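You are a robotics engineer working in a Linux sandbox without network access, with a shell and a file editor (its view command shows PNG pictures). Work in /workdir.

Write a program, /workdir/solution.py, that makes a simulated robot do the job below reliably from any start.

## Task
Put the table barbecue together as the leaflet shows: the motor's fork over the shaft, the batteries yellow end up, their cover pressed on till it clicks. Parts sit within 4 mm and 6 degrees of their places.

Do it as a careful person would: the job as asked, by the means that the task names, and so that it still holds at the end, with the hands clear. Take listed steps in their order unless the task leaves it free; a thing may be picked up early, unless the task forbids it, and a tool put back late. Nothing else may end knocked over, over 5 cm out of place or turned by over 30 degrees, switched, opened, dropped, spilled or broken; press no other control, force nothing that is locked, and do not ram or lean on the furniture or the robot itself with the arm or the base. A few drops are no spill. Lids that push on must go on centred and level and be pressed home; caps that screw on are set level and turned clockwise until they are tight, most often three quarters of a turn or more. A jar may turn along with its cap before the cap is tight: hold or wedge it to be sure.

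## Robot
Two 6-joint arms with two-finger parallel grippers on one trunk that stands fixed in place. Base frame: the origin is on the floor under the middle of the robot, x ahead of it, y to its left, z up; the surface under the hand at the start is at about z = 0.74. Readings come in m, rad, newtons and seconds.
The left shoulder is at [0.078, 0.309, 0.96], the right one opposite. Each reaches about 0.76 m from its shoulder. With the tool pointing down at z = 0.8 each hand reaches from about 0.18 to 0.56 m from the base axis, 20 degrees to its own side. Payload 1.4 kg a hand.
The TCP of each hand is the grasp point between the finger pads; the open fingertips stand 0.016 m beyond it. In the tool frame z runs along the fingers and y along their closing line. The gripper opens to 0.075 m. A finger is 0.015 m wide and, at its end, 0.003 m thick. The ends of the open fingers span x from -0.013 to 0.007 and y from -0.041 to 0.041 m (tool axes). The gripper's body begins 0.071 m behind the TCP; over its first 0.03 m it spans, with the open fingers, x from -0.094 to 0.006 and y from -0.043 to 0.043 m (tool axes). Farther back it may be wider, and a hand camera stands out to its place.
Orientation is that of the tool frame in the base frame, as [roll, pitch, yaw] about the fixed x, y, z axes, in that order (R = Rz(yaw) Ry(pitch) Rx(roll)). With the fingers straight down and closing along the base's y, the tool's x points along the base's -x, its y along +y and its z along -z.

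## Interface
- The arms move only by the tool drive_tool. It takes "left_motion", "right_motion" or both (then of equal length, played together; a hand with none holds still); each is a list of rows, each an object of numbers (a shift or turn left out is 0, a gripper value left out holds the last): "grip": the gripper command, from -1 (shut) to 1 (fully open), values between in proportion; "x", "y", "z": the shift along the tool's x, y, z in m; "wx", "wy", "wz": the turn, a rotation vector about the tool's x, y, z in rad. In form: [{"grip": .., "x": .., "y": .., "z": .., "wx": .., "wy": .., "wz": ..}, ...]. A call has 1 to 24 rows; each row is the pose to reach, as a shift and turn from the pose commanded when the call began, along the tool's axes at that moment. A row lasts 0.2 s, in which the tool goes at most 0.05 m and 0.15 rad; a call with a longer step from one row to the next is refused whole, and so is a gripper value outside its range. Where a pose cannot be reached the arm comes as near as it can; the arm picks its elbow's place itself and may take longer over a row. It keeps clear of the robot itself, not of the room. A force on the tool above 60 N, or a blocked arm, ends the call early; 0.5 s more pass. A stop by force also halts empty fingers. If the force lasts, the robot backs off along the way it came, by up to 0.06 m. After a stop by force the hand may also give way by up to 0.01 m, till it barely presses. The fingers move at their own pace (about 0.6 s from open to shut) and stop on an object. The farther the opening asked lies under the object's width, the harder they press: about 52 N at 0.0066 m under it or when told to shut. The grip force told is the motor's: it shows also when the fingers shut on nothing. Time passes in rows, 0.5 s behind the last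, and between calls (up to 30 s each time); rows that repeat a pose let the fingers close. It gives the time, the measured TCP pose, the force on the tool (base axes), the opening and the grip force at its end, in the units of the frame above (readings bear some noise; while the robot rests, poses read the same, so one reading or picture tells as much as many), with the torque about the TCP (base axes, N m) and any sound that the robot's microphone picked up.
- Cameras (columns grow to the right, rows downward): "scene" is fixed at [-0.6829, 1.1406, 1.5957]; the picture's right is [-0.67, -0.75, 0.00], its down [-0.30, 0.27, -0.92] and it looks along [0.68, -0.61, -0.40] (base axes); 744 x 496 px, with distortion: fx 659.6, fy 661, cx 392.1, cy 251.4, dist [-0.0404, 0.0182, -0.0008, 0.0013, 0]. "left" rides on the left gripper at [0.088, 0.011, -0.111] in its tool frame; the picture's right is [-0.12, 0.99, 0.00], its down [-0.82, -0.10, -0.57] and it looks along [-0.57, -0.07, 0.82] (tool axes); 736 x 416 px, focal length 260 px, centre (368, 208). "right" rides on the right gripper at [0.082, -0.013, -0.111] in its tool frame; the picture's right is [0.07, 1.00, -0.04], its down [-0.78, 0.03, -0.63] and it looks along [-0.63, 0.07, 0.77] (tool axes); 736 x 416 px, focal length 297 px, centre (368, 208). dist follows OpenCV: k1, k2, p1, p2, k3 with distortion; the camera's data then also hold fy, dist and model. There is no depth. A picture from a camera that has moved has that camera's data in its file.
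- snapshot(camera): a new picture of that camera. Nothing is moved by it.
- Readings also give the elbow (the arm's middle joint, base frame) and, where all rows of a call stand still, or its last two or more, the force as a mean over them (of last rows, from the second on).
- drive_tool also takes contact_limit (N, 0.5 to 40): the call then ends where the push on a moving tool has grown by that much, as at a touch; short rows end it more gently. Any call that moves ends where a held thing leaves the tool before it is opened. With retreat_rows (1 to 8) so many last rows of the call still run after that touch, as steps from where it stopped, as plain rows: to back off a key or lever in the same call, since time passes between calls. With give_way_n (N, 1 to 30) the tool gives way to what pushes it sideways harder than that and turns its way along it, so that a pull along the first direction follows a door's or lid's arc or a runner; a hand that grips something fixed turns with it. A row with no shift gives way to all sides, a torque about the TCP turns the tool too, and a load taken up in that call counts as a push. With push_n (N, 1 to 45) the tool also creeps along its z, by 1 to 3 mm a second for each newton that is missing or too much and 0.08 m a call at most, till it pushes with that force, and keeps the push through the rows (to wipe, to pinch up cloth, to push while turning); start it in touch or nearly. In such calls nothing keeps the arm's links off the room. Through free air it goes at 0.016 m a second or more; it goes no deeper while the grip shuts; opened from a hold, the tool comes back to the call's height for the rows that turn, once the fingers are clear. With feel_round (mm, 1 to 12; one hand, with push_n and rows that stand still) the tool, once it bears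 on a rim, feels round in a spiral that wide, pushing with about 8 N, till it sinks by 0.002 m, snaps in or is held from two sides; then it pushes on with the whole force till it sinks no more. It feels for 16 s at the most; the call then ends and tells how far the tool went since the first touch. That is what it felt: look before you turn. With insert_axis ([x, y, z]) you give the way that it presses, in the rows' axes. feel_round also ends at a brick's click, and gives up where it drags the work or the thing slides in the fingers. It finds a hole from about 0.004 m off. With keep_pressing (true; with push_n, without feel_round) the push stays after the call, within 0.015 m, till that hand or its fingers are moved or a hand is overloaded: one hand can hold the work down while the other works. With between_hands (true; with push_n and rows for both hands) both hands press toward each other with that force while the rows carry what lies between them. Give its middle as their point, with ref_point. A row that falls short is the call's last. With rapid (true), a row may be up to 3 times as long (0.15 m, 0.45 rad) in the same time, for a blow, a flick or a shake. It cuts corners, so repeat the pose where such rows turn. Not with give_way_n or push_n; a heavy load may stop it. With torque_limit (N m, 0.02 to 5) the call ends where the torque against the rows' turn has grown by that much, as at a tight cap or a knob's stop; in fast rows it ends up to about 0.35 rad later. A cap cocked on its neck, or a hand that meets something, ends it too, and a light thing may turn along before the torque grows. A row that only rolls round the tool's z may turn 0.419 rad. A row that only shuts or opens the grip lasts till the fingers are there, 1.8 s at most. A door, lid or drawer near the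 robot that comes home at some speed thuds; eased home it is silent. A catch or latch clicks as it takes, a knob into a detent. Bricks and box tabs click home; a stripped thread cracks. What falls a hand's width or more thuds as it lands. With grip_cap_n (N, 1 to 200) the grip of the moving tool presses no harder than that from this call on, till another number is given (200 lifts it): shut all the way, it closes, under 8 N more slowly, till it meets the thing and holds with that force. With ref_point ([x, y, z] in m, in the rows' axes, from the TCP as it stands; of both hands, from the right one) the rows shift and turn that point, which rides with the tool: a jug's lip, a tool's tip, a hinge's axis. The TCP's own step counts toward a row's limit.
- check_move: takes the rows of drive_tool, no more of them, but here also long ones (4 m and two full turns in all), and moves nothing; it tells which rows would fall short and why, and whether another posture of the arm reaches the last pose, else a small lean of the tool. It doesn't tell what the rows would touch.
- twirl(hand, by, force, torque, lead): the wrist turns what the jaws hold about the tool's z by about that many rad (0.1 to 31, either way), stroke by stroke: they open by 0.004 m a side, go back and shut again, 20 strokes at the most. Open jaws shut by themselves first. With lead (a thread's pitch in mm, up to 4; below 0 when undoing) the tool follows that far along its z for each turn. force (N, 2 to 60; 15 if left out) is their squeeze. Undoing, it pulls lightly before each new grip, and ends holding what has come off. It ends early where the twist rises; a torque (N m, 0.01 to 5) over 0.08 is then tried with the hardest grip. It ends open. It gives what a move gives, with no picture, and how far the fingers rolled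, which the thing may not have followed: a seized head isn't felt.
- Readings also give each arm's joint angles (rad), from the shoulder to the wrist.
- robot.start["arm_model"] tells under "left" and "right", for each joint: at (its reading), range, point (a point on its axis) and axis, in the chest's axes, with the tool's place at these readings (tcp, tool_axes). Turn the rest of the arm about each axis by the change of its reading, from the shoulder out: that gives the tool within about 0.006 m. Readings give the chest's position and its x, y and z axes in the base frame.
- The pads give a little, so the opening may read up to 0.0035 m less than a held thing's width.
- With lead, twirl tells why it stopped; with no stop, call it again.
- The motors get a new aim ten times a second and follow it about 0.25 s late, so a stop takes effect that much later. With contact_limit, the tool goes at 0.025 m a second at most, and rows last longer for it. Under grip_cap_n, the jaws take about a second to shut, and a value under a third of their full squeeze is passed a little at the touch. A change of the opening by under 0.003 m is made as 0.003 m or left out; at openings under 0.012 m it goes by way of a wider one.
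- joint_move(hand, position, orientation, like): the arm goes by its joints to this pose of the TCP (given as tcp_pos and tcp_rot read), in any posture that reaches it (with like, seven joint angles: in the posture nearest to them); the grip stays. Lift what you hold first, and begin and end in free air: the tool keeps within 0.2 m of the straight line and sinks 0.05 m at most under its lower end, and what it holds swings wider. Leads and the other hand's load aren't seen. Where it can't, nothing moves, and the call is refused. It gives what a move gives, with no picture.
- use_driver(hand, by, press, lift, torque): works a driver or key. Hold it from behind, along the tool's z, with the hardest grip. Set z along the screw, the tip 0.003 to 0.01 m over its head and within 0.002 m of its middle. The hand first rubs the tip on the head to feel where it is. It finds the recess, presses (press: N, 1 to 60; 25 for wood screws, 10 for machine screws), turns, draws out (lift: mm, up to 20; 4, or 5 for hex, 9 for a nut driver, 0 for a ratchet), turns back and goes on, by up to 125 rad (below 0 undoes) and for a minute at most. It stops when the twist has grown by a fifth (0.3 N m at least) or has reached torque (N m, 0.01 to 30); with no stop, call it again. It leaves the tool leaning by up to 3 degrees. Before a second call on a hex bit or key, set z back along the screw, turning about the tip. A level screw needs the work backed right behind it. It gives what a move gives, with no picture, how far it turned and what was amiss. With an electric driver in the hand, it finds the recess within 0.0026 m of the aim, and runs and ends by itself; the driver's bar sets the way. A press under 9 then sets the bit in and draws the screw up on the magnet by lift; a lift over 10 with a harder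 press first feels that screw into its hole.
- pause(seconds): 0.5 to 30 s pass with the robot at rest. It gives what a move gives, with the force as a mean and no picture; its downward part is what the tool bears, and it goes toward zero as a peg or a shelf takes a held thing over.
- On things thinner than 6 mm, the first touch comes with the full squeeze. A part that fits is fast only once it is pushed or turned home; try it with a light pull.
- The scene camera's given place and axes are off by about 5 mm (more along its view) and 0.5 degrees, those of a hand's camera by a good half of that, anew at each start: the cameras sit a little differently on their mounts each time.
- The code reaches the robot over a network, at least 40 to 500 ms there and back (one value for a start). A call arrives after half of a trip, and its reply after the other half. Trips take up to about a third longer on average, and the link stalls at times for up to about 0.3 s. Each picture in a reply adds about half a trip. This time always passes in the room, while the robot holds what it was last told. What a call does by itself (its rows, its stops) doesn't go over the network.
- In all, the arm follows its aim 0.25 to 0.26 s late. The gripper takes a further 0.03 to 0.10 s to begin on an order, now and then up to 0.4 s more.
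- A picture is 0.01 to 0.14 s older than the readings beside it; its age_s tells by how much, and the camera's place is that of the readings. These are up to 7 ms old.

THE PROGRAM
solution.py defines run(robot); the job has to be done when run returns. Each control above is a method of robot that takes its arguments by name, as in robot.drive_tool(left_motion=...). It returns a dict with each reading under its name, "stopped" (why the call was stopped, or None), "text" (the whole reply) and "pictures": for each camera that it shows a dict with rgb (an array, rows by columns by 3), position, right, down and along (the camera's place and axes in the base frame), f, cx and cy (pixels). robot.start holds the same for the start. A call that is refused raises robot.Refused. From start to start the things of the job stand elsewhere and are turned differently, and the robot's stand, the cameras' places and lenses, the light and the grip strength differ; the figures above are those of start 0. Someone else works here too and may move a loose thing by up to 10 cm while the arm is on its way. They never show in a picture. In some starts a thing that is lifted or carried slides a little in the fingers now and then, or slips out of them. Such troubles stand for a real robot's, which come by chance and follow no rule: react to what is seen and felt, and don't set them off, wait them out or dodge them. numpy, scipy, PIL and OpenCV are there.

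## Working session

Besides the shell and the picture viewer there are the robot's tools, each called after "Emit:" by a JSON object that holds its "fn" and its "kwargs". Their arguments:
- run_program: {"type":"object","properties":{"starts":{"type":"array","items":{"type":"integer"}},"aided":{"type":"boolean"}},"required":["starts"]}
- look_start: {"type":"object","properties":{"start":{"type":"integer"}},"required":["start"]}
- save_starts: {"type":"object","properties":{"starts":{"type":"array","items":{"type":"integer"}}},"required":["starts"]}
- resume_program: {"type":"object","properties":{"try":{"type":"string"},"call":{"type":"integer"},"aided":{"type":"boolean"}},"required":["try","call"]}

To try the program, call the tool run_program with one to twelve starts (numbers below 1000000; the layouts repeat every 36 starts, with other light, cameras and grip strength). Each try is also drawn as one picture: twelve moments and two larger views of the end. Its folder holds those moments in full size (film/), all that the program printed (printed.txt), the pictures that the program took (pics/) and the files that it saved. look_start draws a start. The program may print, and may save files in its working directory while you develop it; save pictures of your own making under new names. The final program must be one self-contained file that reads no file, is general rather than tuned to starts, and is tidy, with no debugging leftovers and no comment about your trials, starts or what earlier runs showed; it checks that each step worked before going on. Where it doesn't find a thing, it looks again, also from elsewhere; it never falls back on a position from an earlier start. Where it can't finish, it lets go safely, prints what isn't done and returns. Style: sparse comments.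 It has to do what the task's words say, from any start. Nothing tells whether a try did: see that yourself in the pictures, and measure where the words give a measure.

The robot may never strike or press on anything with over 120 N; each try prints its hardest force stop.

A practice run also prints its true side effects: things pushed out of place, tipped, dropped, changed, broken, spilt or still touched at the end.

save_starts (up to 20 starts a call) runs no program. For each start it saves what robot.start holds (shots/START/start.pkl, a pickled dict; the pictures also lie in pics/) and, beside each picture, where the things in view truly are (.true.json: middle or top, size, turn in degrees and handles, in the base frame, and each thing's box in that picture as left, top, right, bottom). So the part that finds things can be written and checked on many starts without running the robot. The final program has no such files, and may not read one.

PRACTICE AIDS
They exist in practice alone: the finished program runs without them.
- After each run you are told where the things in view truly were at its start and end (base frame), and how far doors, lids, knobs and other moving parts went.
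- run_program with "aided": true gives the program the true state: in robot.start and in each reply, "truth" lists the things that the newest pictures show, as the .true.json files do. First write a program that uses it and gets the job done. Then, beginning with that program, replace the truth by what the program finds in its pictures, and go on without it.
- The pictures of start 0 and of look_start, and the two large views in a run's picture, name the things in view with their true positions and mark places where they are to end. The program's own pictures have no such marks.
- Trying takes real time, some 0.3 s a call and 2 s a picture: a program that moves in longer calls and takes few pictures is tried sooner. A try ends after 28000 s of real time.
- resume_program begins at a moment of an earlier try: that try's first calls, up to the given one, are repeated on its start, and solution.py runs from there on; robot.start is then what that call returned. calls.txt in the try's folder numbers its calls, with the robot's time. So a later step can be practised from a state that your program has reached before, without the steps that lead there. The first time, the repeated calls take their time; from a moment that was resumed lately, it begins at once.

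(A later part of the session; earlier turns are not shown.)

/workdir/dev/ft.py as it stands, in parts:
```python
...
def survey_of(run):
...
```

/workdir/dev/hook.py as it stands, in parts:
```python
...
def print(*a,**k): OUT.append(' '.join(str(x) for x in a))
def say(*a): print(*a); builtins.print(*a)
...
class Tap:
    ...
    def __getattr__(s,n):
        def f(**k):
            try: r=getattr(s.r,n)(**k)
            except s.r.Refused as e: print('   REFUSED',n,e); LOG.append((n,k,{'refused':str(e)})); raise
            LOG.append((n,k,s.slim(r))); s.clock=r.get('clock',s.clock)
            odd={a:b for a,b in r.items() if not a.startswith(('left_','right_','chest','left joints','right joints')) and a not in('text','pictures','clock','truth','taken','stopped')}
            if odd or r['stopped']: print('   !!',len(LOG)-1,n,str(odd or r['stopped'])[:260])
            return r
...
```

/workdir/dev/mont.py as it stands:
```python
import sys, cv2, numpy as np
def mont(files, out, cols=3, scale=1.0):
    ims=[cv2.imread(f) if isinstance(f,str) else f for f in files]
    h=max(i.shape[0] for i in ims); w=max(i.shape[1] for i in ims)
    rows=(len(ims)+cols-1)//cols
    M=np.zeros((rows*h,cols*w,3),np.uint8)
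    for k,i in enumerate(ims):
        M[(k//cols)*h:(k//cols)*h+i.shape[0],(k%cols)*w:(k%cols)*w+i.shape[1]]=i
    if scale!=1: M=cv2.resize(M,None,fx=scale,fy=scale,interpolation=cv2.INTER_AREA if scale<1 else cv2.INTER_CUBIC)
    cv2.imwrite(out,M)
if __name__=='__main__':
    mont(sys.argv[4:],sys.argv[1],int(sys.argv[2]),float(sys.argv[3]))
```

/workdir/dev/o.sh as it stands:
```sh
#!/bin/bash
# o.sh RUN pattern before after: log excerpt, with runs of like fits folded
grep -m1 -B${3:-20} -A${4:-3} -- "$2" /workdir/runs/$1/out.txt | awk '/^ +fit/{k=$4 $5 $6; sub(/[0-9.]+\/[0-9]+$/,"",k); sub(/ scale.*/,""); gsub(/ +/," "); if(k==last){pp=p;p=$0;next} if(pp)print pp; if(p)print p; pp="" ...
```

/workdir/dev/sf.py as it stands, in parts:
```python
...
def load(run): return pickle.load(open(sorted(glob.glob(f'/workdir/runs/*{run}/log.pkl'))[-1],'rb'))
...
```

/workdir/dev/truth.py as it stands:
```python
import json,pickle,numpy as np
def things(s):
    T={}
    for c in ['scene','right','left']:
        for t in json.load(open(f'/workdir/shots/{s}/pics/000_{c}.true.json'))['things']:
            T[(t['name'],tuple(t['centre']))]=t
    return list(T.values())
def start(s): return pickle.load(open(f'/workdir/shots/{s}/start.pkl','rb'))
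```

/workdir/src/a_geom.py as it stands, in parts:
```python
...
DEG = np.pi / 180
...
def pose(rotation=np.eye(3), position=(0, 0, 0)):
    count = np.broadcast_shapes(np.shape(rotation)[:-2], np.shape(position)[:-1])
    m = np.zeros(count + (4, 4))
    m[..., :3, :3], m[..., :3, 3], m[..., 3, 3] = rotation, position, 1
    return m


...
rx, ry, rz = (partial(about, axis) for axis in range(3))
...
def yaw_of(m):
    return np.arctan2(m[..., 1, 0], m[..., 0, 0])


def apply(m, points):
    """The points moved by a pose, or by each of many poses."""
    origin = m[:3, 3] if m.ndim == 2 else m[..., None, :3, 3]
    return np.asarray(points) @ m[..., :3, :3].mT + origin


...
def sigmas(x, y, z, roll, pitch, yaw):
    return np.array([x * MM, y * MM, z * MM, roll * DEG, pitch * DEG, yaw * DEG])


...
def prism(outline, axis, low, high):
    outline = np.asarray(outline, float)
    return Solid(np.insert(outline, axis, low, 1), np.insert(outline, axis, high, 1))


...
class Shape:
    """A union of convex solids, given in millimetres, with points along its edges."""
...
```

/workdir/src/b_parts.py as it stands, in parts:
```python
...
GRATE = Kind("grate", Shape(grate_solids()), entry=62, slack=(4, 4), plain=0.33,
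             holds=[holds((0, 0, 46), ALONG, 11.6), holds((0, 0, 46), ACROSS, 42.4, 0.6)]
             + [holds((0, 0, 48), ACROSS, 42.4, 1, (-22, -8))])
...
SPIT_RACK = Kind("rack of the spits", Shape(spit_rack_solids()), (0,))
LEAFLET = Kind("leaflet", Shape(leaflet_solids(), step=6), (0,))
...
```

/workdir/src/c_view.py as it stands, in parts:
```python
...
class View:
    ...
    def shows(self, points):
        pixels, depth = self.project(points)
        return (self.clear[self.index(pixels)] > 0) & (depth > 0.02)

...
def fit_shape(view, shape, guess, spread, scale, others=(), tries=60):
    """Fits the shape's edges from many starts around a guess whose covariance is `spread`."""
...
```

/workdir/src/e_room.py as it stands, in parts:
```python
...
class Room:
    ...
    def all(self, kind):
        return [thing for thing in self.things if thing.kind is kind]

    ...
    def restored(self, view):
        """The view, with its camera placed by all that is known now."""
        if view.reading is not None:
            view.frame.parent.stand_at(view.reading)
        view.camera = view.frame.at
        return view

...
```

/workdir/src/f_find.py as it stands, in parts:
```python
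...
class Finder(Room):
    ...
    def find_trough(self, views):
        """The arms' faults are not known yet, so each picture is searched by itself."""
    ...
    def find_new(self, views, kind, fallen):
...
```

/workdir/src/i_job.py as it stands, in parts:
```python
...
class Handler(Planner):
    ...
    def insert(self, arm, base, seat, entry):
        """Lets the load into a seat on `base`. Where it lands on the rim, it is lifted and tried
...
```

```bash
cd /workdir && sed -i "s/'text','pictures','clock','truth','taken','stopped')/'text','pictures','clock','truth','taken','stopped','stops so far')/" dev/hook.py && cat > /tmp/a.py <<'E'
import sys; sys.path.insert(0,'/workdir/dev')
from sf import *
np.set_printoptions(precision=3,suppress=True,linewidth=200)
D=load('022_start27'); L=D['log']
for i in list(range(455,464))+list(range(481,486))+list(range(511,516)):
    n,k,r=L[i]
    print(i,n,len(k.get('left_motion',[])),r.get('left_tcp_pos'),r.get('left_elbow'),r.get('left_contact_force'),r.get('left_gripper_width'),r.get('stopped'))
T={}
for _,_,r in L:
    for x in r.get('truth') or []:
        T[x['name']]=x
print(T.keys())
for k in T:
    if 'leaf' in k: print(T[k])
print([ (F['at'][:3,3],yaw_of(F['at'])/DEG,F['score']) for F in D['fits'] if F['kind']=='leaflet'][-1:])
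E
python /tmp/a.py; ls runs/022_start27 runs/022_start27/film
```

```text
455 drive_tool 3 [0.7029, 0.11, 0.7947] [0.3179, 0.23, 1.052] [-5.2, 0.9, -0.1] 0.0749 None
456 snapshot 0 None None None None None
457 drive_tool 5 [0.7248, 0.1023, 0.7764] [0.3309, 0.225, 0.9949] [-6.5, 2.3, 0.8] 0.0749 None
458 drive_tool 2 [0.7253, 0.1028, 0.7767] [0.332, 0.2248, 0.9959] [3.6, -1.3, 1.5] 0.0688 None
459 snapshot 0 None None None None None
460 drive_tool 4 [0.7238, 0.1027, 0.7927] [0.3308, 0.2259, 1.002] [-8.6, 2.4, 1.0] 0.0688 None
461 drive_tool 24 [0.6167, 0.2995, 1.0274] [0.1581, 0.3021, 1.2119] [1.8, 0.5, 0.7] 0.0688 stopped in row 24 (left hand): the arm was blocked (hand on something outside); the commanded pose is now the measured one
462 drive_tool 15 [0.7068, 0.104, 0.7782] [0.3268, 0.226, 1.0207] [-6.8, 2.5, 4.5] 0.0688 None
463 joint_move 0 [0.725, 0.103, 0.795] [0.3311, 0.225, 1.0001] [-3.6, 0.9, -0.6] 0.0688 None
481 snapshot 0 None None None None None
482 drive_tool 4 [0.724, 0.1041, 0.792] [0.3311, 0.2261, 1.0001] [-8.7, 2.6, 1.4] 0.0688 None
483 drive_tool 24 [0.5832, 0.3193, 0.9523] [0.16, 0.303, 1.211] [5.9, 4.5, 10.3] 0.0688 None
484 drive_tool 5 [0.6147, 0.3124, 0.944] [0.2121, 0.302, 1.1889] [-4.5, -0.4, 4.1] 0.0688 stopped in row 5 (left hand): the arm was blocked (hand on something outside); the commanded pose is now the measured one
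485 drive_tool 14 [0.7214, 0.0814, 0.7911] [0.329, 0.223, 1.0061] [-1.1, -0.8, -1.5] 0.0688 None
511 snapshot 0 None None None None None
512 drive_tool 4 [0.7524, 0.1026, 0.8278] [0.3251, 0.238, 1.0391] [-4.5, 1.3, 1.6] 0.0749 None
513 drive_tool 5 [0.7544, 0.1009, 0.8218] [0.3259, 0.237, 1.033] [-1.2, -0.2, 1.8] 0.0749 None
514 drive_tool 19 [0.6821, 0.1549, 0.814] [0.3021, 0.2609, 1.098] [2.2, -1.0, -1.1] 0.0749 None
515 drive_tool 5 [0.6826, 0.1548, 0.8409] [0.292, 0.263, 1.113] [0.3, 0.6, -4.1] 0.0749 None
dict_keys(['barbecue trough', 'charcoal grate', 'notched spit rest', 'brass worm shaft', 'red spit motor', 'blue battery', 'cogged spit', 'red cog guard', 'battery cover', 'slotted block', 'shaft block', 'spit rack'])
[]
runs/022_start27:
calls.txt
film
film.png
log.pkl
out.txt
pics
printed.txt
solution.py
states.pkl

runs/022_start27/film:
00_0s.png
01_40s.png
02_87s.png
03_128s.png
04_229s.png
05_345s.png
06_433s.png
07_595s.png
08_818s.png
09_1061s.png
10_1181s.png
11_1339s.png
```

```bash
cd /workdir && grep -n "find leaflet" runs/022_start27/out.txt | cut -c1-200; python - <<'E'
import cv2,numpy as np
a=cv2.imread('/workdir/runs/022_start27/film/08_818s.png'); b=cv2.imread('/workdir/runs/022_start27/film/09_1061s.png')
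print(a.shape)
cv2.imwrite('/workdir/view/b.png',np.hstack([a,b]))
E
RAW=1 python dev/sf.py 022_start27 2 0 p456 p459 p481 p511
```

```text
31:  find leaflet [ 228.19 -135.92  746.61] [0.64 0.53 0.53 0.43 0.51 0.39 0.51 0.4 ]
(400, 640, 3)
```

View /workdir/view/b.png

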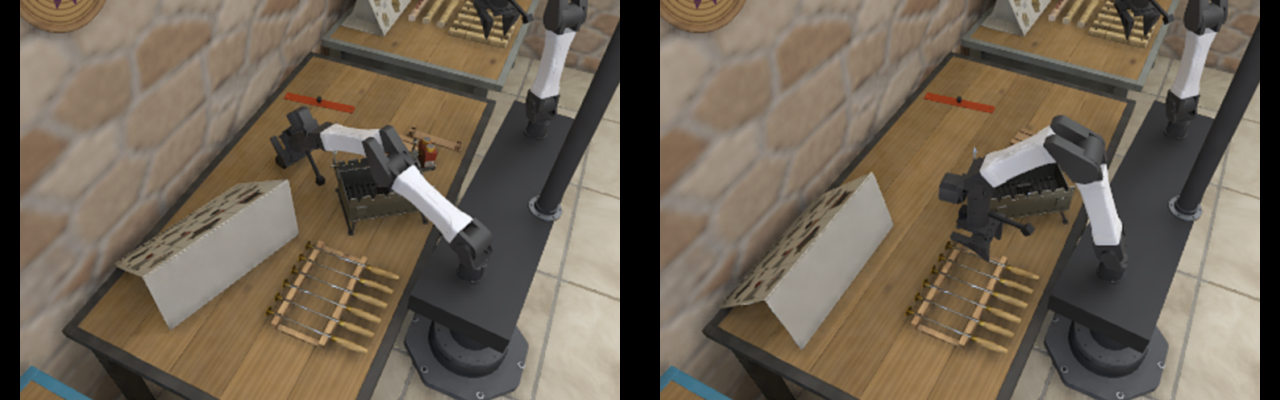

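View /workdir/view/a.png

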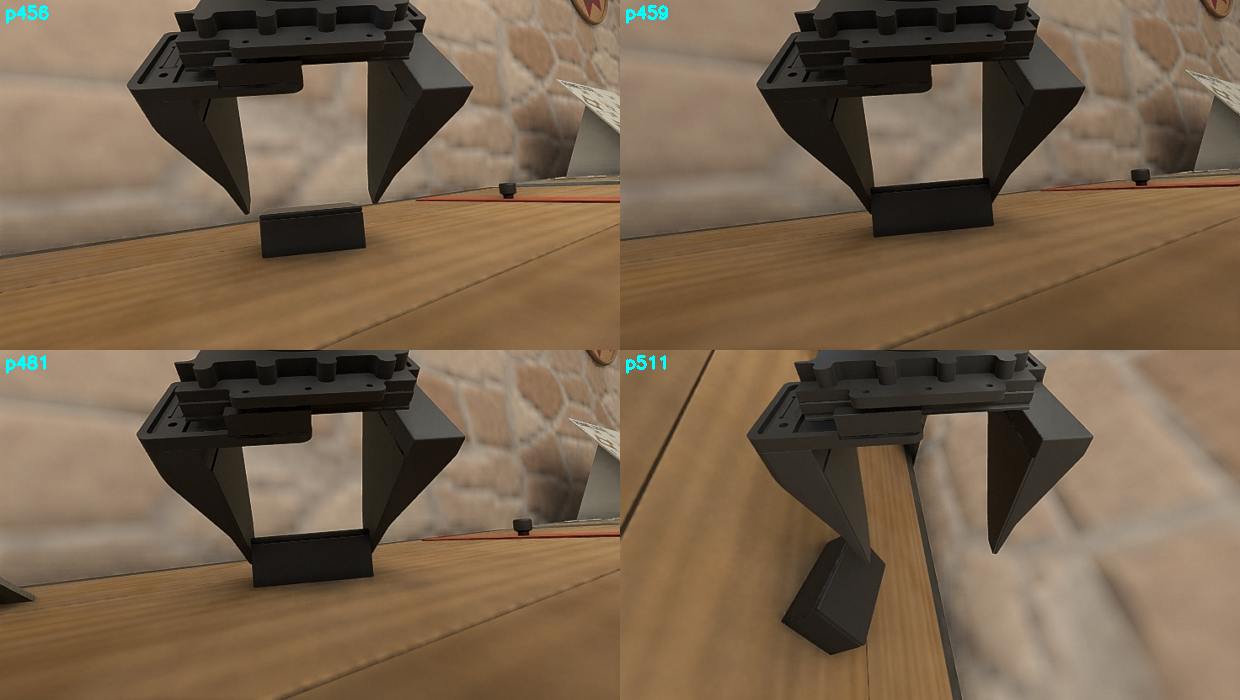

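```bash
cd /workdir && grep -h "find leaflet" runs/0*/out.txt | cut -c1-120; python - <<'E'
import cv2,numpy as np
f=lambda r,n:cv2.imread(sorted(__import__('glob').glob(f'/workdir/runs/{r}/film/{n}*'))[0])
cv2.imwrite('/workdir/view/b.png',np.vstack([np.hstack([f('022_start27','00'),f('022_start27','07')]),np.hstack([f('022_start1','00'),f('022_start6','00')])]))
E
python - <<'E'
import sys; sys.path.insert(0,'/workdir/dev')
from sf import *
D=load('022_start27'); print([i for i,(n,k,r) in enumerate(D['log'][:40]) if n=='snapshot'])
E
```

```text
  find leaflet [707.11 271.87 747.01] [0.73 0.58 0.69 0.57 0.63 0.49 0.62 0.49]
  find leaflet [591.77 364.33 749.75] [0.77 0.61 0.67 0.54 0.65 0.52 0.52 0.39]
  find leaflet [540.61 624.23 746.75] [0.65 0.55 0.54 0.43 0.5  0.39 0.5  0.39]
  find leaflet [696.68 381.53 745.73] [0.74 0.57 0.71 0.56 0.59 0.44 0.54 0.4 ]
  find leaflet [755.18 279.11 745.42] [0.77 0.6  0.66 0.54 0.65 0.49 0.64 0.53]
  find leaflet [707.52 270.7  745.87] [0.75 0.59 0.67 0.52 0.63 0.47 0.58 0.45]
  find leaflet [687.81 495.7  739.03] [0.89 0.69 0.54 0.43 0.49 0.37 0.49 0.37]
  find leaflet [ 228.19 -135.92  746.61] [0.64 0.53 0.53 0.43 0.51 0.39 0.51 0.4 ]
  find leaflet [765.46 384.24 734.5 ] [0.66 0.5  0.63 0.51 0.53 0.41 0.53 0.42]
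[6, 8, 10, 12, 14, 16, 20, 22, 24, 26, 28, 30, 31, 35, 37]
```

View /workdir/view/b.png

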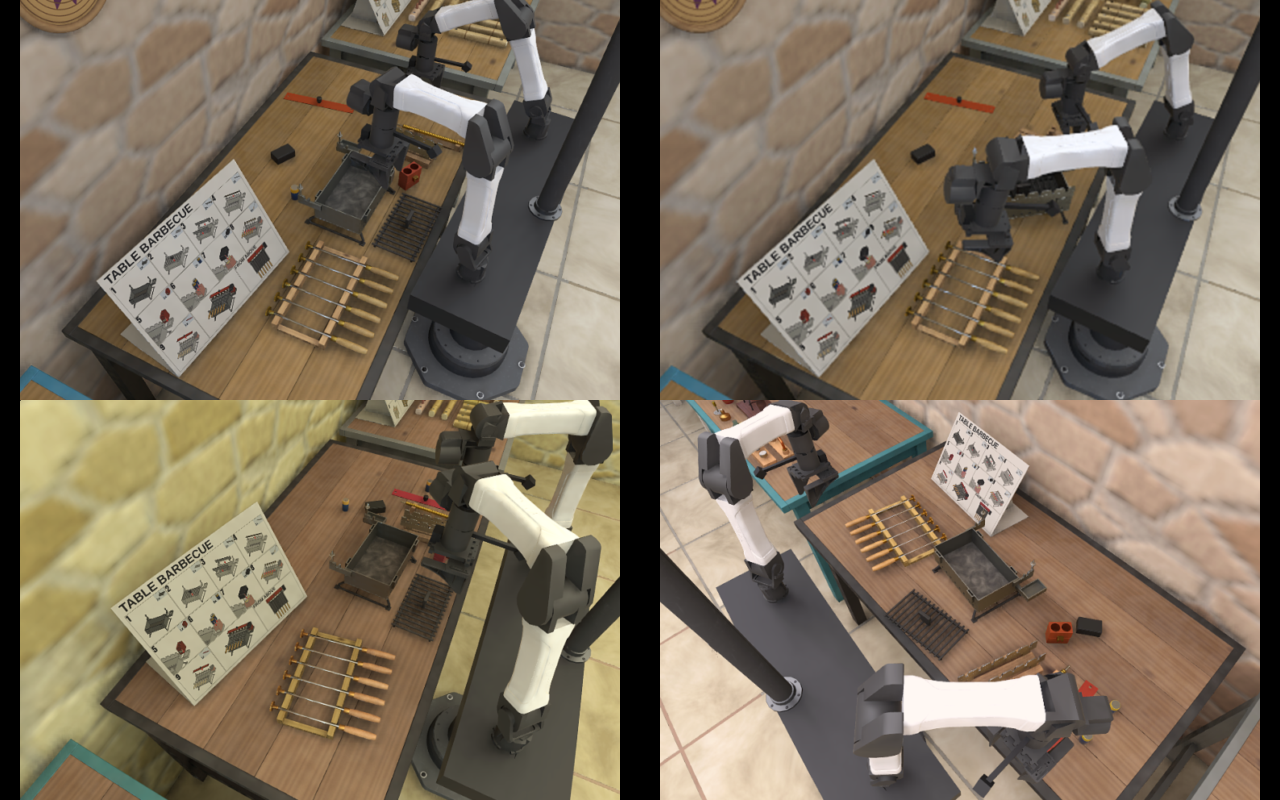

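```bash
cd /workdir && grep -l "find leaflet" runs/0*/out.txt; grep -n -i "leaflet" dev/mock.py | head; cat dev/ft.py | head -40; grep " leaflet " runs/022_start1/out.txt | cut -c1-130 | head -20
```

```text
runs/019_start1/out.txt
runs/019_start9/out.txt
runs/020_start27/out.txt
runs/020_start29/out.txt
runs/020_start4/out.txt
runs/022_start1/out.txt
runs/022_start18/out.txt
runs/022_start27/out.txt
runs/022_start6/out.txt
45:    m=Mock(n); job=m.job=MJob(m); T={'leaflet':LEAF[n%36]}
# ft.py RUN...: runs the finder on the survey pictures of logged runs
import sys,time,glob,pickle,builtins,traceback,os
os.environ['OMP_NUM_THREADS']=os.environ['OPENBLAS_NUM_THREADS']='1'
sys.path.insert(0,'/workdir/dev')
import truth
for f in sorted(glob.glob('/workdir/src/*.py'))+['/workdir/dev/hook.py']:
    exec(compile(''.join(l if '# build: drop' not in l else '\n' for l in open(f)),f,'exec'))
LEAF=pickle.load(open('/workdir/dev/leaf.pkl','rb'))
def fat(r): return {**r,'pictures':{c:{**p,'rgb':cv2.imdecode(p['rgb'],1)} for c,p in r['pictures'].items()}}
def survey_of(run):
    f=sorted(glob.glob(f'/workdir/runs/*{run}/log.pkl'))[-1]; L=pickle.load(open(f,'rb'))['log']; n=int(f.split('start')[-1].split('/')[0])
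    class R:
        start=fat(L[0][2])
        def snapshot(s,camera): return s.next
    r=R(); job=Job(r); V=[]; LOG.clear()
    for i,(name,k,rep) in enumerate(L):
        LOG.append(L[i])
        if name=='snapshot':
            r.next=fat(rep); arm={a.side:a for a in job.arms}.get(k['camera']); V.append(job.look(arm))
            if arm is None: break
        elif 'left_tcp_pos' in rep:
            for a in job.arms: a.note(rep)
    T=truths()
    if not T:
        for t in truth.things(n%36): T.setdefault(t['name'].split()[-1],[]).append(t)
    T['leaflet']=LEAF[n%36]; true=Room(r); from_truth(true,T)
    return job,V,true
def err(kind,at,true):
    return min((norm(apply(at@m,kind.shape.corners)-apply(t.at,kind.shape.corners),axis=1).max()/MM for t in true.all(kind) for m in kind.turns),default=-1)
if __name__=='__main__':
  for run in sys.argv[1:]:
    job,V,true=survey_of(run); t0=time.time()
    ok=job.find_trough(V); o=[f'{run} trough e{err(TROUGH,job.things[0].at,true):.0f}']
    for kind in KIT[1:]:
        ok=job.find_new(V,kind,False)
        R=[(s*100,err(kind,a,true),m*100) for m,s,a in job.results]; lim=90 if kind is LEAFLET else 22
        good=[(k,x) for k,x in enumerate(R) if x[1]<lim]; bad=[x for x in R if x[1]>=lim]
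        e=err(kind,job.all(kind)[-1].at,true) if ok else 999
        o.append(f'{kind.name[-5:]} '+(f'ERR{e:.0f} ' if e>lim else '')+(f'#{good[0][0]} {max(x[0] for k,x in good):.0f}/{max(x[2] for k,x in good):.0f}' if good else 'NONE')+(f' v {max(x[0] for x in bad):.0f}/{max(x[2] for x in bad):.0f}' if bad else ''))
    say(' | '.join(x for x in o if x[:5] in ('shaft','grate','motor','aflet','rests') or 'ERR' in x),*[x[8:] for x in OUT if 'twins' in x][-3:],f'{time.time()-t0:.0f}s')
  find leaflet [707.52 270.7  745.87] [0.75 0.59 0.67 0.52 0.63 0.47 0.58 0.45]
     fit 23 pic 31 leaflet 0.42/784 d [-6.8 -1.8 -1.3  0.   0.3  0. ] scale 0.9647
     fit 24 pic 10 leaflet 0.53/574 d [ 0.8 -0.9 -1.3 -0.   0.2 -0.1] scale 0.9655
     fit 25 pic 14 leaflet 0.69/521 d [ 0.2 -1.6  0.7 -0.1 -0.  -0.1] scale 0.9660
     fit 26 pic 6 leaflet 0.69/488 d [ 1.2  0.3 -0.2 -0.   0.1  0. ] scale 0.9660
     fit 27 pic 24 leaflet 0.75/245 d [-0.7  2.6  1.5 -0.  -0.1  0.1] scale 0.9654
     fit 28 pic 8 leaflet 0.62/571 d [ 0.5  1.5 -0.   0.1  0.1  0.1] scale 0.9651
```

```bash
cd /workdir && python dev/sf.py 022_start1 2 0 f23 f24 f25 f28
```

```text
(no output)
```

View /workdir/view/a.png

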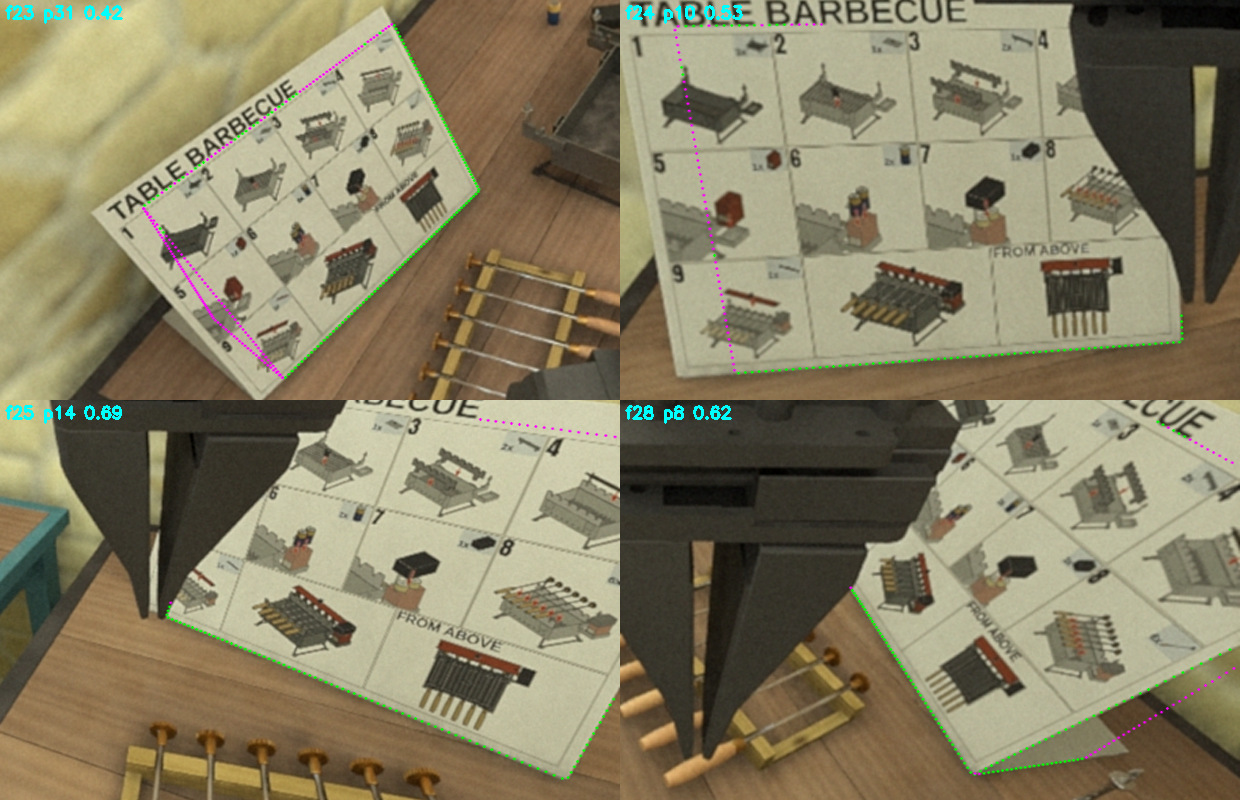

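```bash
cd /workdir && cat > /tmp/lf.py <<'E'
import sys; sys.argv=sys.argv; sys.path.insert(0,'/workdir/dev')
from ft import *
from functools import lru_cache
@lru_cache(None)
def board(w,h,t):
    t=t*DEG; d=np.array([np.sin(t),np.cos(t)]); n=np.array([d[1],-d[0]])
    return Shape([prism([(0,1),h*d+(0,1),h*d+n*1.0+(0,1),n*1.0+(0,1)],1,-w/2,w/2)],step=6)
for run in sys.argv[1:]:
    job,V,true=survey_of(run); job.find_trough(V)
    for k in (SPIT_RACK,GRATE): job.find_new(V,k,False)
    pickle.dump(None,open('/tmp/x','wb'))
    at=true.all(LEAFLET)[0].at; at=pose(at[:3,:3],(*at[:2,3],job.level))
    VV=[v for v in V if job.restored(v).shows(apply(at,LEAFLET.shape.probes)).mean()>0.25]
    def sc(w,h,t,at,doubt,tries):
        sh=board(w,h,t); F=[fit_shape(v,sh,at,np.diag(doubt**2),1,[],tries) for v in VV]
        return sum(f.score*f.length for f in F)/sum(f.length for f in F),F
    best=(0,)
    for w in range(380,540,15):
        f=fit_shape(V[-1],board(w,round(w*.72),29),at,np.diag(sigmas(40,40,3,.3,.3,6)**2),1,[],600)
        if f.score>best[0]: best=(f.score,w,f.at)
    at=pose(rz(yaw_of(best[2])),(*best[2][:2,3],job.level)); p=[best[1],round(best[1]*.72),29]; D=sigmas(6,6,2,.3,.3,1.5)
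    for it in range(3):
        for k,st in ((0,6),(1,6),(2,1.5)):
            c=[[*p[:k],p[k]+d*st/(it+1),*p[k+1:]] for d in (-2,-1,0,1,2)]
            r=[sc(*q,at,D,40) for q in c]; j=np.argmax([x[0] for x in r]); p=c[j]
    say(run,p,round(r[j][0],2),round(job.scale,3),at[:2,3]*1000,round(yaw_of(at)/DEG),[round(float(f.score),2) for f in r[j][1]])
E
(python /tmp/lf.py 019_start1 019_start9 020_start27 020_start29 020_start4 > /tmp/l1 2>&1 &  python /tmp/lf.py 022_start1 022_start18 022_start27 022_start6 > /tmp/l2 2>&1; wait; cat /tmp/l1 /tmp/l2); tail -4 /tmp/mall
```

```text
019_start1 [450.0, 321.0, 30.25] 0.88 0.964 [697.67 297.26] -12 [0.88, 0.86, 0.85, 0.9, 0.9, 0.76, 0.93, 0.91]
019_start9 [434.0, 311.0, 30.25] 0.92 0.968 [600.99 376.77] 0 [0.93, 0.89, 0.93, 0.93, 0.94, 0.93, 0.79, 0.94]
020_start27 [442.0, 317.0, 29.75] 0.9 0.988 [536.14 626.56] -4 [0.94, 0.94, 0.95, 0.63, 0.93]
020_start29 [397.0, 284.0, 29.75] 0.89 0.982 [697.19 370.78] 5 [0.91, 0.88, 0.9, 0.93, 0.91, 0.74, 0.84, 0.92]
020_start4 [451.0, 323.0, 29.75] 0.94 0.993 [752.81 302.49] 5 [0.93, 0.94, 0.94, 0.94, 0.94, 0.94, 0.93]
022_start1 [447.0, 320.0, 30.25] 0.88 0.965 [698.4  297.31] -12 [0.87, 0.86, 0.87, 0.89, 0.91, 0.74, 0.93, 0.91]
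022_start18 [407.0, 289.0, 30.5] 0.92 0.983 [687.73 485.99] -1 [0.92, 0.95, 0.94, 0.76, 0.82, 0.95]
022_start27 [440.0, 316.0, 30.0] 0.9 0.988 [536.35 626.9 ] -4 [0.94, 0.95, 0.94, 0.62, 0.94]
022_start6 [397.0, 284.0, 30.5] 0.88 1.022 [759.22 363.7 ] -3 [0.92, 0.8, 0.91, 0.91, 0.92, 0.64, 0.86]
31 55s grR30 [trR20 0.39,-0.06,-106] grR10 reR20 reR0 shR21 moR0 (baR60) baR0 baR0 coR47 SP guR20
32 118s grL52 [trL40 0.62,0.02,-90] [trL40 0.37,0.04,-162] [trL0 0.35,0.04,-153] grL0 reR10 reR20 shR8 moR0 baR0 baR0 (coR30*) coR0 SP guR10
33 92s grR30 [trR0 0.37,-0.06,-112] grR10 reR10 reR0 shR21 moR10 baR0 baR47 coR47 SP guR47
34 115s grR30 [trR30 0.50,-0.09,120] [trR0 0.39,-0.03,-177] grR10 reR0 reR20 shR8 moR15 baR40 baR30 (coR20*) coR0 SP guR0
```

```bash
cd /workdir && cat > /tmp/a.py <<'E'
import sys,glob,pickle,re
for f in sorted(glob.glob('/workdir/runs/0[12]*/log.pkl')):
    try: L=pickle.load(open(f,'rb'))['log']
    except Exception as e: continue
    o=[]
    for i,(n,k,r) in enumerate(L):
        s=r.get('stopped'); h=r.get('heard')
        if s and 'contact_limit' not in k: o.append(f"{i}:"+re.sub(r'stopped in row (\d+) \(\w+ hand\): ',r'r\1 ',s)[:32])
        if h and 'snap' not in str(h): o.append(f'{i}:{str(h)[:20]}')
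    out=open(f.replace('log.pkl','out.txt')).read()
    if len(L)>200: print(f.split('/')[-2],len(L),o[:6],re.findall(r'NOTE slid(\S+)',out),re.findall(r'NOTE found(\[.*\])',out)[:3])
E
python /tmp/a.py | sed 's/  */ /g'
```

```text
012_start10 218 [] [] []
012_start17 215 [] [] []
014_start25 308 [] [] []
015_start1 241 ['234:r8 the held thing left the tool;', '234:thud'] [] []
015_start14 326 [] [] []
015_start2 523 [] [] []
018_start0 514 [] [] []
018_start5 492 [] [] []
018_start7 539 [] [] []
018_start8 296 [] [] []
019_start1 436 [] [] []
019_start9 208 [] [] []
022_start18 324 [] [] ['[-495 263 0 0 0 30]']
022_start27 813 ['461:r24 the arm was blocked (hand on', '484:r5 the arm was blocked (hand on '] ['12.0', '12.0', '12.0', '12.0', '12.0', '12.0', '12.0', '12.0', '12.0', '12.0', '12.0'] []
022_start6 235 [] ['4.5', '3.0', '12.0'] []
```

```bash
cd /workdir && awk '/NOTE [a-z]+:[lr]/{n=$2; c=0} /  slide/{c++; if(c<=2) print n,$0}' runs/022_start27/out.txt | grep -v "^cover\|^drag" | sed 's/  */ /g;s/\.//g' | awk 'NR<=14||NR>20' | head -30;  awk '/NOTE [a-z]+:[lr]/{n=$2; c=0} /  slide/{print n,$0}' runs/022_start6/out.txt | grep shaft | sed 's/  */ /g;s/\.//g'; grep -n "worm shaft" runs/022_start6/out.txt | awk '{print $3,$5}' | uniq -f1 | tr '\n' ';'
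```

```text
grate:l3@10 slide [1010 1009 1007 552 169 55 52 19 29]
grate:l3@10 slide [814 815 500 437 374 284 -64 -50 -31]
motor:l2@0 slide [ 521 520 518 515 511 160 -30 -38 -102]
motor:l2@0 slide [496 493 470 426 295 164 109 -80 -85]
grate:l13@0 slide [666 664 663 476 453 472 420 -3 -6]
grate:l13@0 slide [739 739 729 715 251 182 122 61 54]
rest:r38@30 slide [376 373 365 271 250 210 91 96 100]
rest:r38@30 slide [308 306 226 183 186 169 -17 -37 -47]
rest:l39@40 slide [389 393 388 388 365 148 11 -5 1]
rest:l39@40 slide [356 352 258 257 55 -20 -43 -25 -39]
shaft:r81@20 slide [140 134 136 50 70 68 40 44 24]
shaft:r81@20 slide [116 126 100 87 64 26 2 3 -36]
motor:l2@0 slide [490 489 487 483 480 471 139 136 -60]
motor:l2@0 slide [ 391 385 365 331 254 117 -79 -86 -112]
spit:l2@0 slide [160 158 156 146 127 109 97 83 63]
spit:l2@0 slide [183 182 178 163 152 123 84 82 79]
spit:l2@0 slide [161 158 152 136 125 108 83 60 61]
spit:l2@0 slide [187 190 184 177 156 128 58 79 77]
spit:l2@0 slide [154 155 150 135 118 102 85 68 48]
spit:l2@0 slide [187 190 183 170 148 123 28 24 53]
spit:l2@0 slide [161 159 155 140 134 134 108 77 55]
spit:l2@0 slide [186 187 182 167 156 136 56 36 54]
spit:l2@0 slide [172 166 164 148 134 119 99 79 82]
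spit:l2@0 slide [193 198 199 190 156 126 86 87 77]
guard:r128@47 slide [366 250 250 -9 -44 -39 -54 -71 -77]
guard:r128@47 slide [377 370 361 56 67 66 44 37 18]
shaft:r80@10 slide [ 96 106 119 111 43 54 24 21 21]
shaft:r80@10 slide [53 44 60 59 67 65 72 76 85]
shaft:r80@10 slide [108 106 94 67 45 23 23 4 -6]
shaft:r80@10 slide [ 89 89 84 84 75 56 25 -7 -20]
368 205;372 208;374 211;387 214;400 216;413 223;426 228;worm [True];430 231;434 233;worm [True,;436 231;worm does;hand bring;worm motor,;drag:l10/10>-167 rest:r37@20;
```

```bash
cd /workdir && RAW=1 python dev/sf.py 022_start6 2 0 p211 p214 p205 p205:250:180:200:130; grep "worm shaft" runs/022_start6/out.txt | sed -n '1p;5p;7p;16,19p' | cut -c1-120
```

```text
     fit 368 pic 205 worm shaft 0.66/497 d [-0.3 -0.4 -0.1 -0.  -0.   0.6] scale 1.0223
     fit 374 pic 211 worm shaft 0.47/426 d [-0.   0.3 -0.2  0.1 -0.9 -0.2] scale 1.0223
     fit 376 pic 211 worm shaft 0.54/405 d [-0.1  0.6  1.5 -0.1  1.2  0.5] scale 1.0223
     fit 387 pic 214 worm shaft 0.38/417 d [-0.   0.1 -0.1  0.1 -0.3 -0.2] scale 1.0223
     fit 388 pic 214 worm shaft 0.35/424 d [-0.1  0.3 -0.2  0.2 -0.5 -0.3] scale 1.0223
     fit 389 pic 214 worm shaft 0.39/412 d [-0.1  0.4 -0.1  0.2 -0.5 -0.3] scale 1.0223
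     fit 390 pic 214 worm shaft 0.39/420 d [-0.1  0.6  0.1  0.1 -0.3 -0.3] scale 1.0223
```

View /workdir/view/a.png

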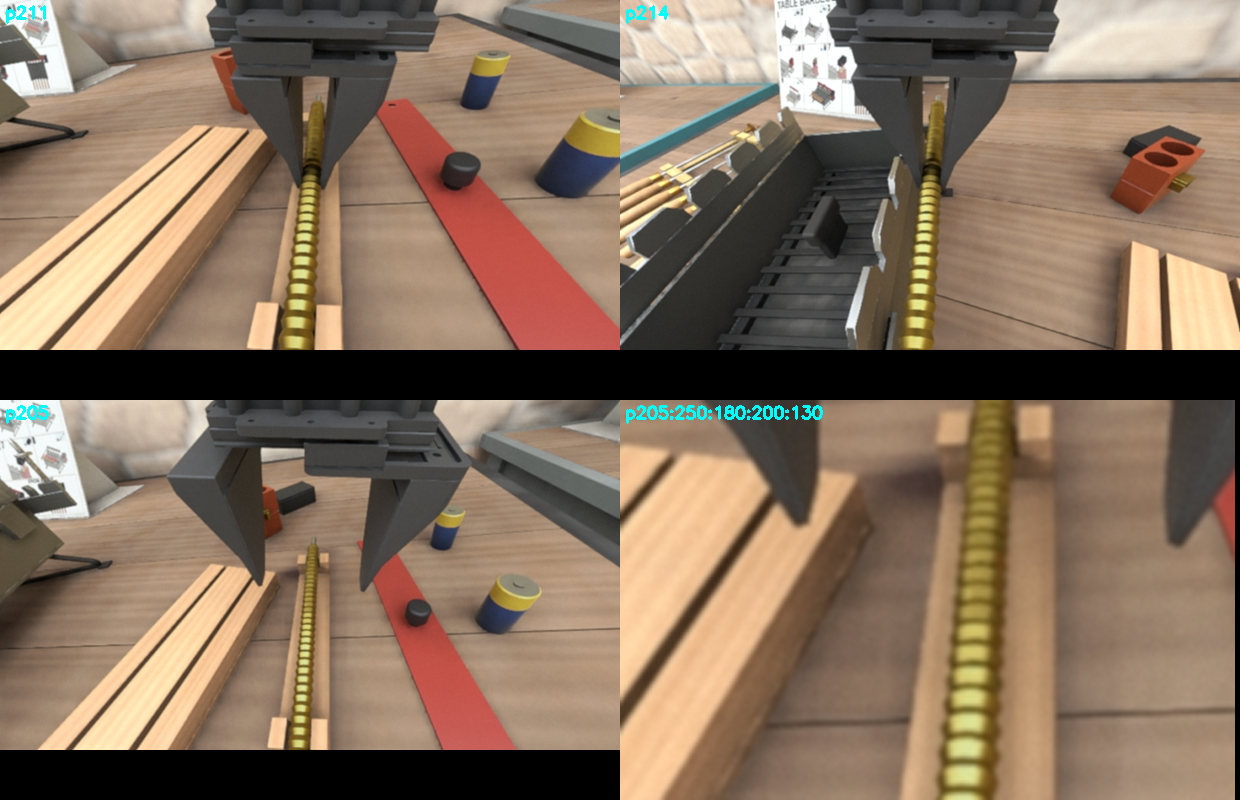

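```bash
cd /workdir && grep -n "NOTE" runs/022_start18/out.txt | sed 's/NOTE //;s/  */ /g' | cut -c1-60 | tr '\n' ';'; echo; dev/o.sh 022_start18 "NOTE \[the spit rest" 14 34 | cut -c1-100
```

```text
118:grate:l6@40 36;200:c 70;218:c 74;242:drag:l15/22>-179 83;251:aside 100;252:motor:l14@10 100;297:drag:l10/10>-163 122;306:drag:l4/4>-175 138;315:drag:l3/3>-165 152;339:grate:l14@10 171;425:c 205;450:rest:r38@30 214;535:rest:r42@56 245;541:[the spit rest is not where it should be #247] 247;557:rest:r62@47 252;567:[the spit rest has moved #258] 258;570:rest:r62@47 258;576:[the spit rest is not where it should be #261] 261;592:aside 266;593:rest:r28@40 266;633:[the spit rest is not where it should be #285] 285;637:found[-495 263 0 0 0 30] 322;647:[no hand can bring the spit rest to its seat #322] 322;650:[no hand can bring the spit rest to its seat #322] 322;653:[no hand can bring the spit rest to its seat #322] 322;656:[no hand can bring the spit rest to its seat #322] 322;659:[no hand can bring the spit rest to its seat #322] 322;662:[no hand can bring the spit rest to its seat #322] 322;665:[no hand can bring the spit rest to its seat #322] 322;668:[no hand can bring the spit rest to its seat #322] 322;671:[no hand can bring the spit rest to its seat #322] 322;674:[no hand can bring the spit rest to its seat #322] 322;
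 lowered [ 0.5 -0.1 0.2 -0.2 -0.1 -0.2]
 fit 387 pic 244 trough 0.54/2753 d [-1.1 1.5 0. 0. 0.1 0.1]
 fit 388 pic 244 trough 0.54/2732 d [-1.2 1.7 -0.1 0.1 0.1 0.1]
 fit 389 pic 244 spit rest 0.50/903 d [-0.6 -0.1 -0.3 -0.2 -0.1 -0.1]
 fit 390 pic 244 spit rest 0.62/891 d [-1.8 3.5 0.2 5.8 1.3 -0.2]
 end spit rest [True] [ 1.3 -3.7 0.2 -5.6 0.1 -0.2]
STATE 244
 cost 2.0 0.0
NOTE rest:r42@56 245
 fit 391 pic 246 rack of the rests 0.77/1216 d [ 1.1 -0.1 -0.2 0.2 -0. 0.1]
 fit 392 pic 246 rack of the rests 0.77/1216 d [ 1.1 -0.1 -0.2 0.2 -0. 0.2]
 fit 394 pic 246 spit rest 0.38/891 d [ 0.4 -2.2 -1. 7.2 3. 0.5]
 fit 395 pic 246 spit rest 0.49/826 d [-1.5 -2. -7.8 5. 8.3 0.9]
NOTE [the spit rest is not where it should be #247] 247
STATE 246
 fit 396 pic 249 rack of the rests 0.74/1138 d [-1.2 1.4 0.6 0.2 -0.1 0.3]
 fit 397 pic 249 rack of the rests 0.74/1138 d [-1.3 1.4 0.5 0.1 -0.1 0.3]
 fit 398 pic 251 rack of the rests 0.77/1216 d [-0.3 1.3 0.2 0.1 -0.1 0.2]
 fit 399 pic 251 rack of the rests 0.77/1217 d [-0.3 1.3 0.3 0. -0.1 0.3]
 fit 400 pic 249 rack of the rests 0.74/1141 d [-0.6 0.7 0.4 0.1 -0.1 0. ]
 fit 401 pic 249 rack of the rests 0.74/1141 d [-0.6 0.7 0.3 0.1 -0.1 0. ]
 fit 402 pic 249 spit rest 0.59/639 d [ 1.1 -2.9 -0.2 0.8 0.3 -0. ]
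 fit 403 pic 249 spit rest 0.59/638 d [ 1.1 -2.7 -1.2 0.6 0.3 -0. ]
 fit 404 pic 251 rack of the rests 0.77/1207 d [-0.1 0.8 0.1 0. -0.1 0.1]
 fit 405 pic 251 rack of the rests 0.77/1207 d [-0.1 0.8 0.2 0. -0.1 0.2]
 fit 406 pic 251 spit rest 0.51/821 d [-0. 0.8 -0.3 -0.2 0. 0. ]
 fit 407 pic 251 spit rest 0.53/828 d [-1.1 2.7 -1.1 3.4 2.1 -0.3]
STATE 251
 cost 2.1 0.0
NOTE rest:r62@47 252
 fit 408 pic 254 rack of the rests 0.77/1057 d [ 0.8 -0.8 0.5 0.1 -0. -0.2]
 fit 409 pic 254 rack of the rests 0.77/1058 d [ 0.9 -0.8 0.5 0.1 -0.1 -0.3]
 fit 410 pic 254 spit rest 0.42/722 d [ 0. -0.3 -0.5 0.3 0.1 -0.1]
 fit 411 pic 254 spit rest 0.44/715 d [-1. -0.5 -2.1 0.4 0.6 -0.1]
 fit 412 pic 257 rack of the rests 0.76/1129 d [-0.1 0.1 -0.1 0.1 0. -0. ]
 fit 413 pic 257 rack of the rests 0.76/1129 d [-0.1 0.1 -0.1 0.1 0. -0. ]
 fit 415 pic 257 spit rest 0.40/779 d [ 0.6 2.4 -0.4 1.8 0.3 0.5]
 fit 416 pic 257 spit rest 0.54/676 d [ -3.9 7.4 -11.2 -3.2 7.8 5.5]
NOTE [the spit rest has moved #258] 258
STATE 257
 cost 2.1 0.0
NOTE rest:r62@47 258
 fit 417 pic 260 rack of the rests 0.67/1341 d [ 0.1 -0.1 0.4 0.1 0. -0. ]
 fit 418 pic 260 rack of the rests 0.67/1341 d [ 0.1 -0.2 0.4 0.1 0. -0. ]
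```

```bash
cd /workdir && python dev/sf.py 022_start18 2 0 f390 f393 f402 f414; python - <<'E'
import sys; sys.path.insert(0,'/workdir/dev')
from sf import *
D=load('022_start18')
for i in (244,246,249,257):
    print([(x['centre'],x['yaw'],x.get('tilt')) for x in D['log'][i][2]['truth'] if 'rest' in x['name'] or 'slotted' in x['name']])
E
```

```text
[([0.461, -0.148, 0.774], 21.0, 3), ([0.465, 0.043, 0.851], 14.0, 0)]
[([0.461, -0.148, 0.774], 21.0, 3), ([0.465, 0.043, 0.851], 14.0, 0)]
[([0.461, -0.148, 0.774], 21.0, 3), ([0.465, 0.043, 0.851], 14.0, 0)]
[([0.461, -0.148, 0.774], 21.0, 3), ([0.465, 0.043, 0.851], 14.0, 0)]
```

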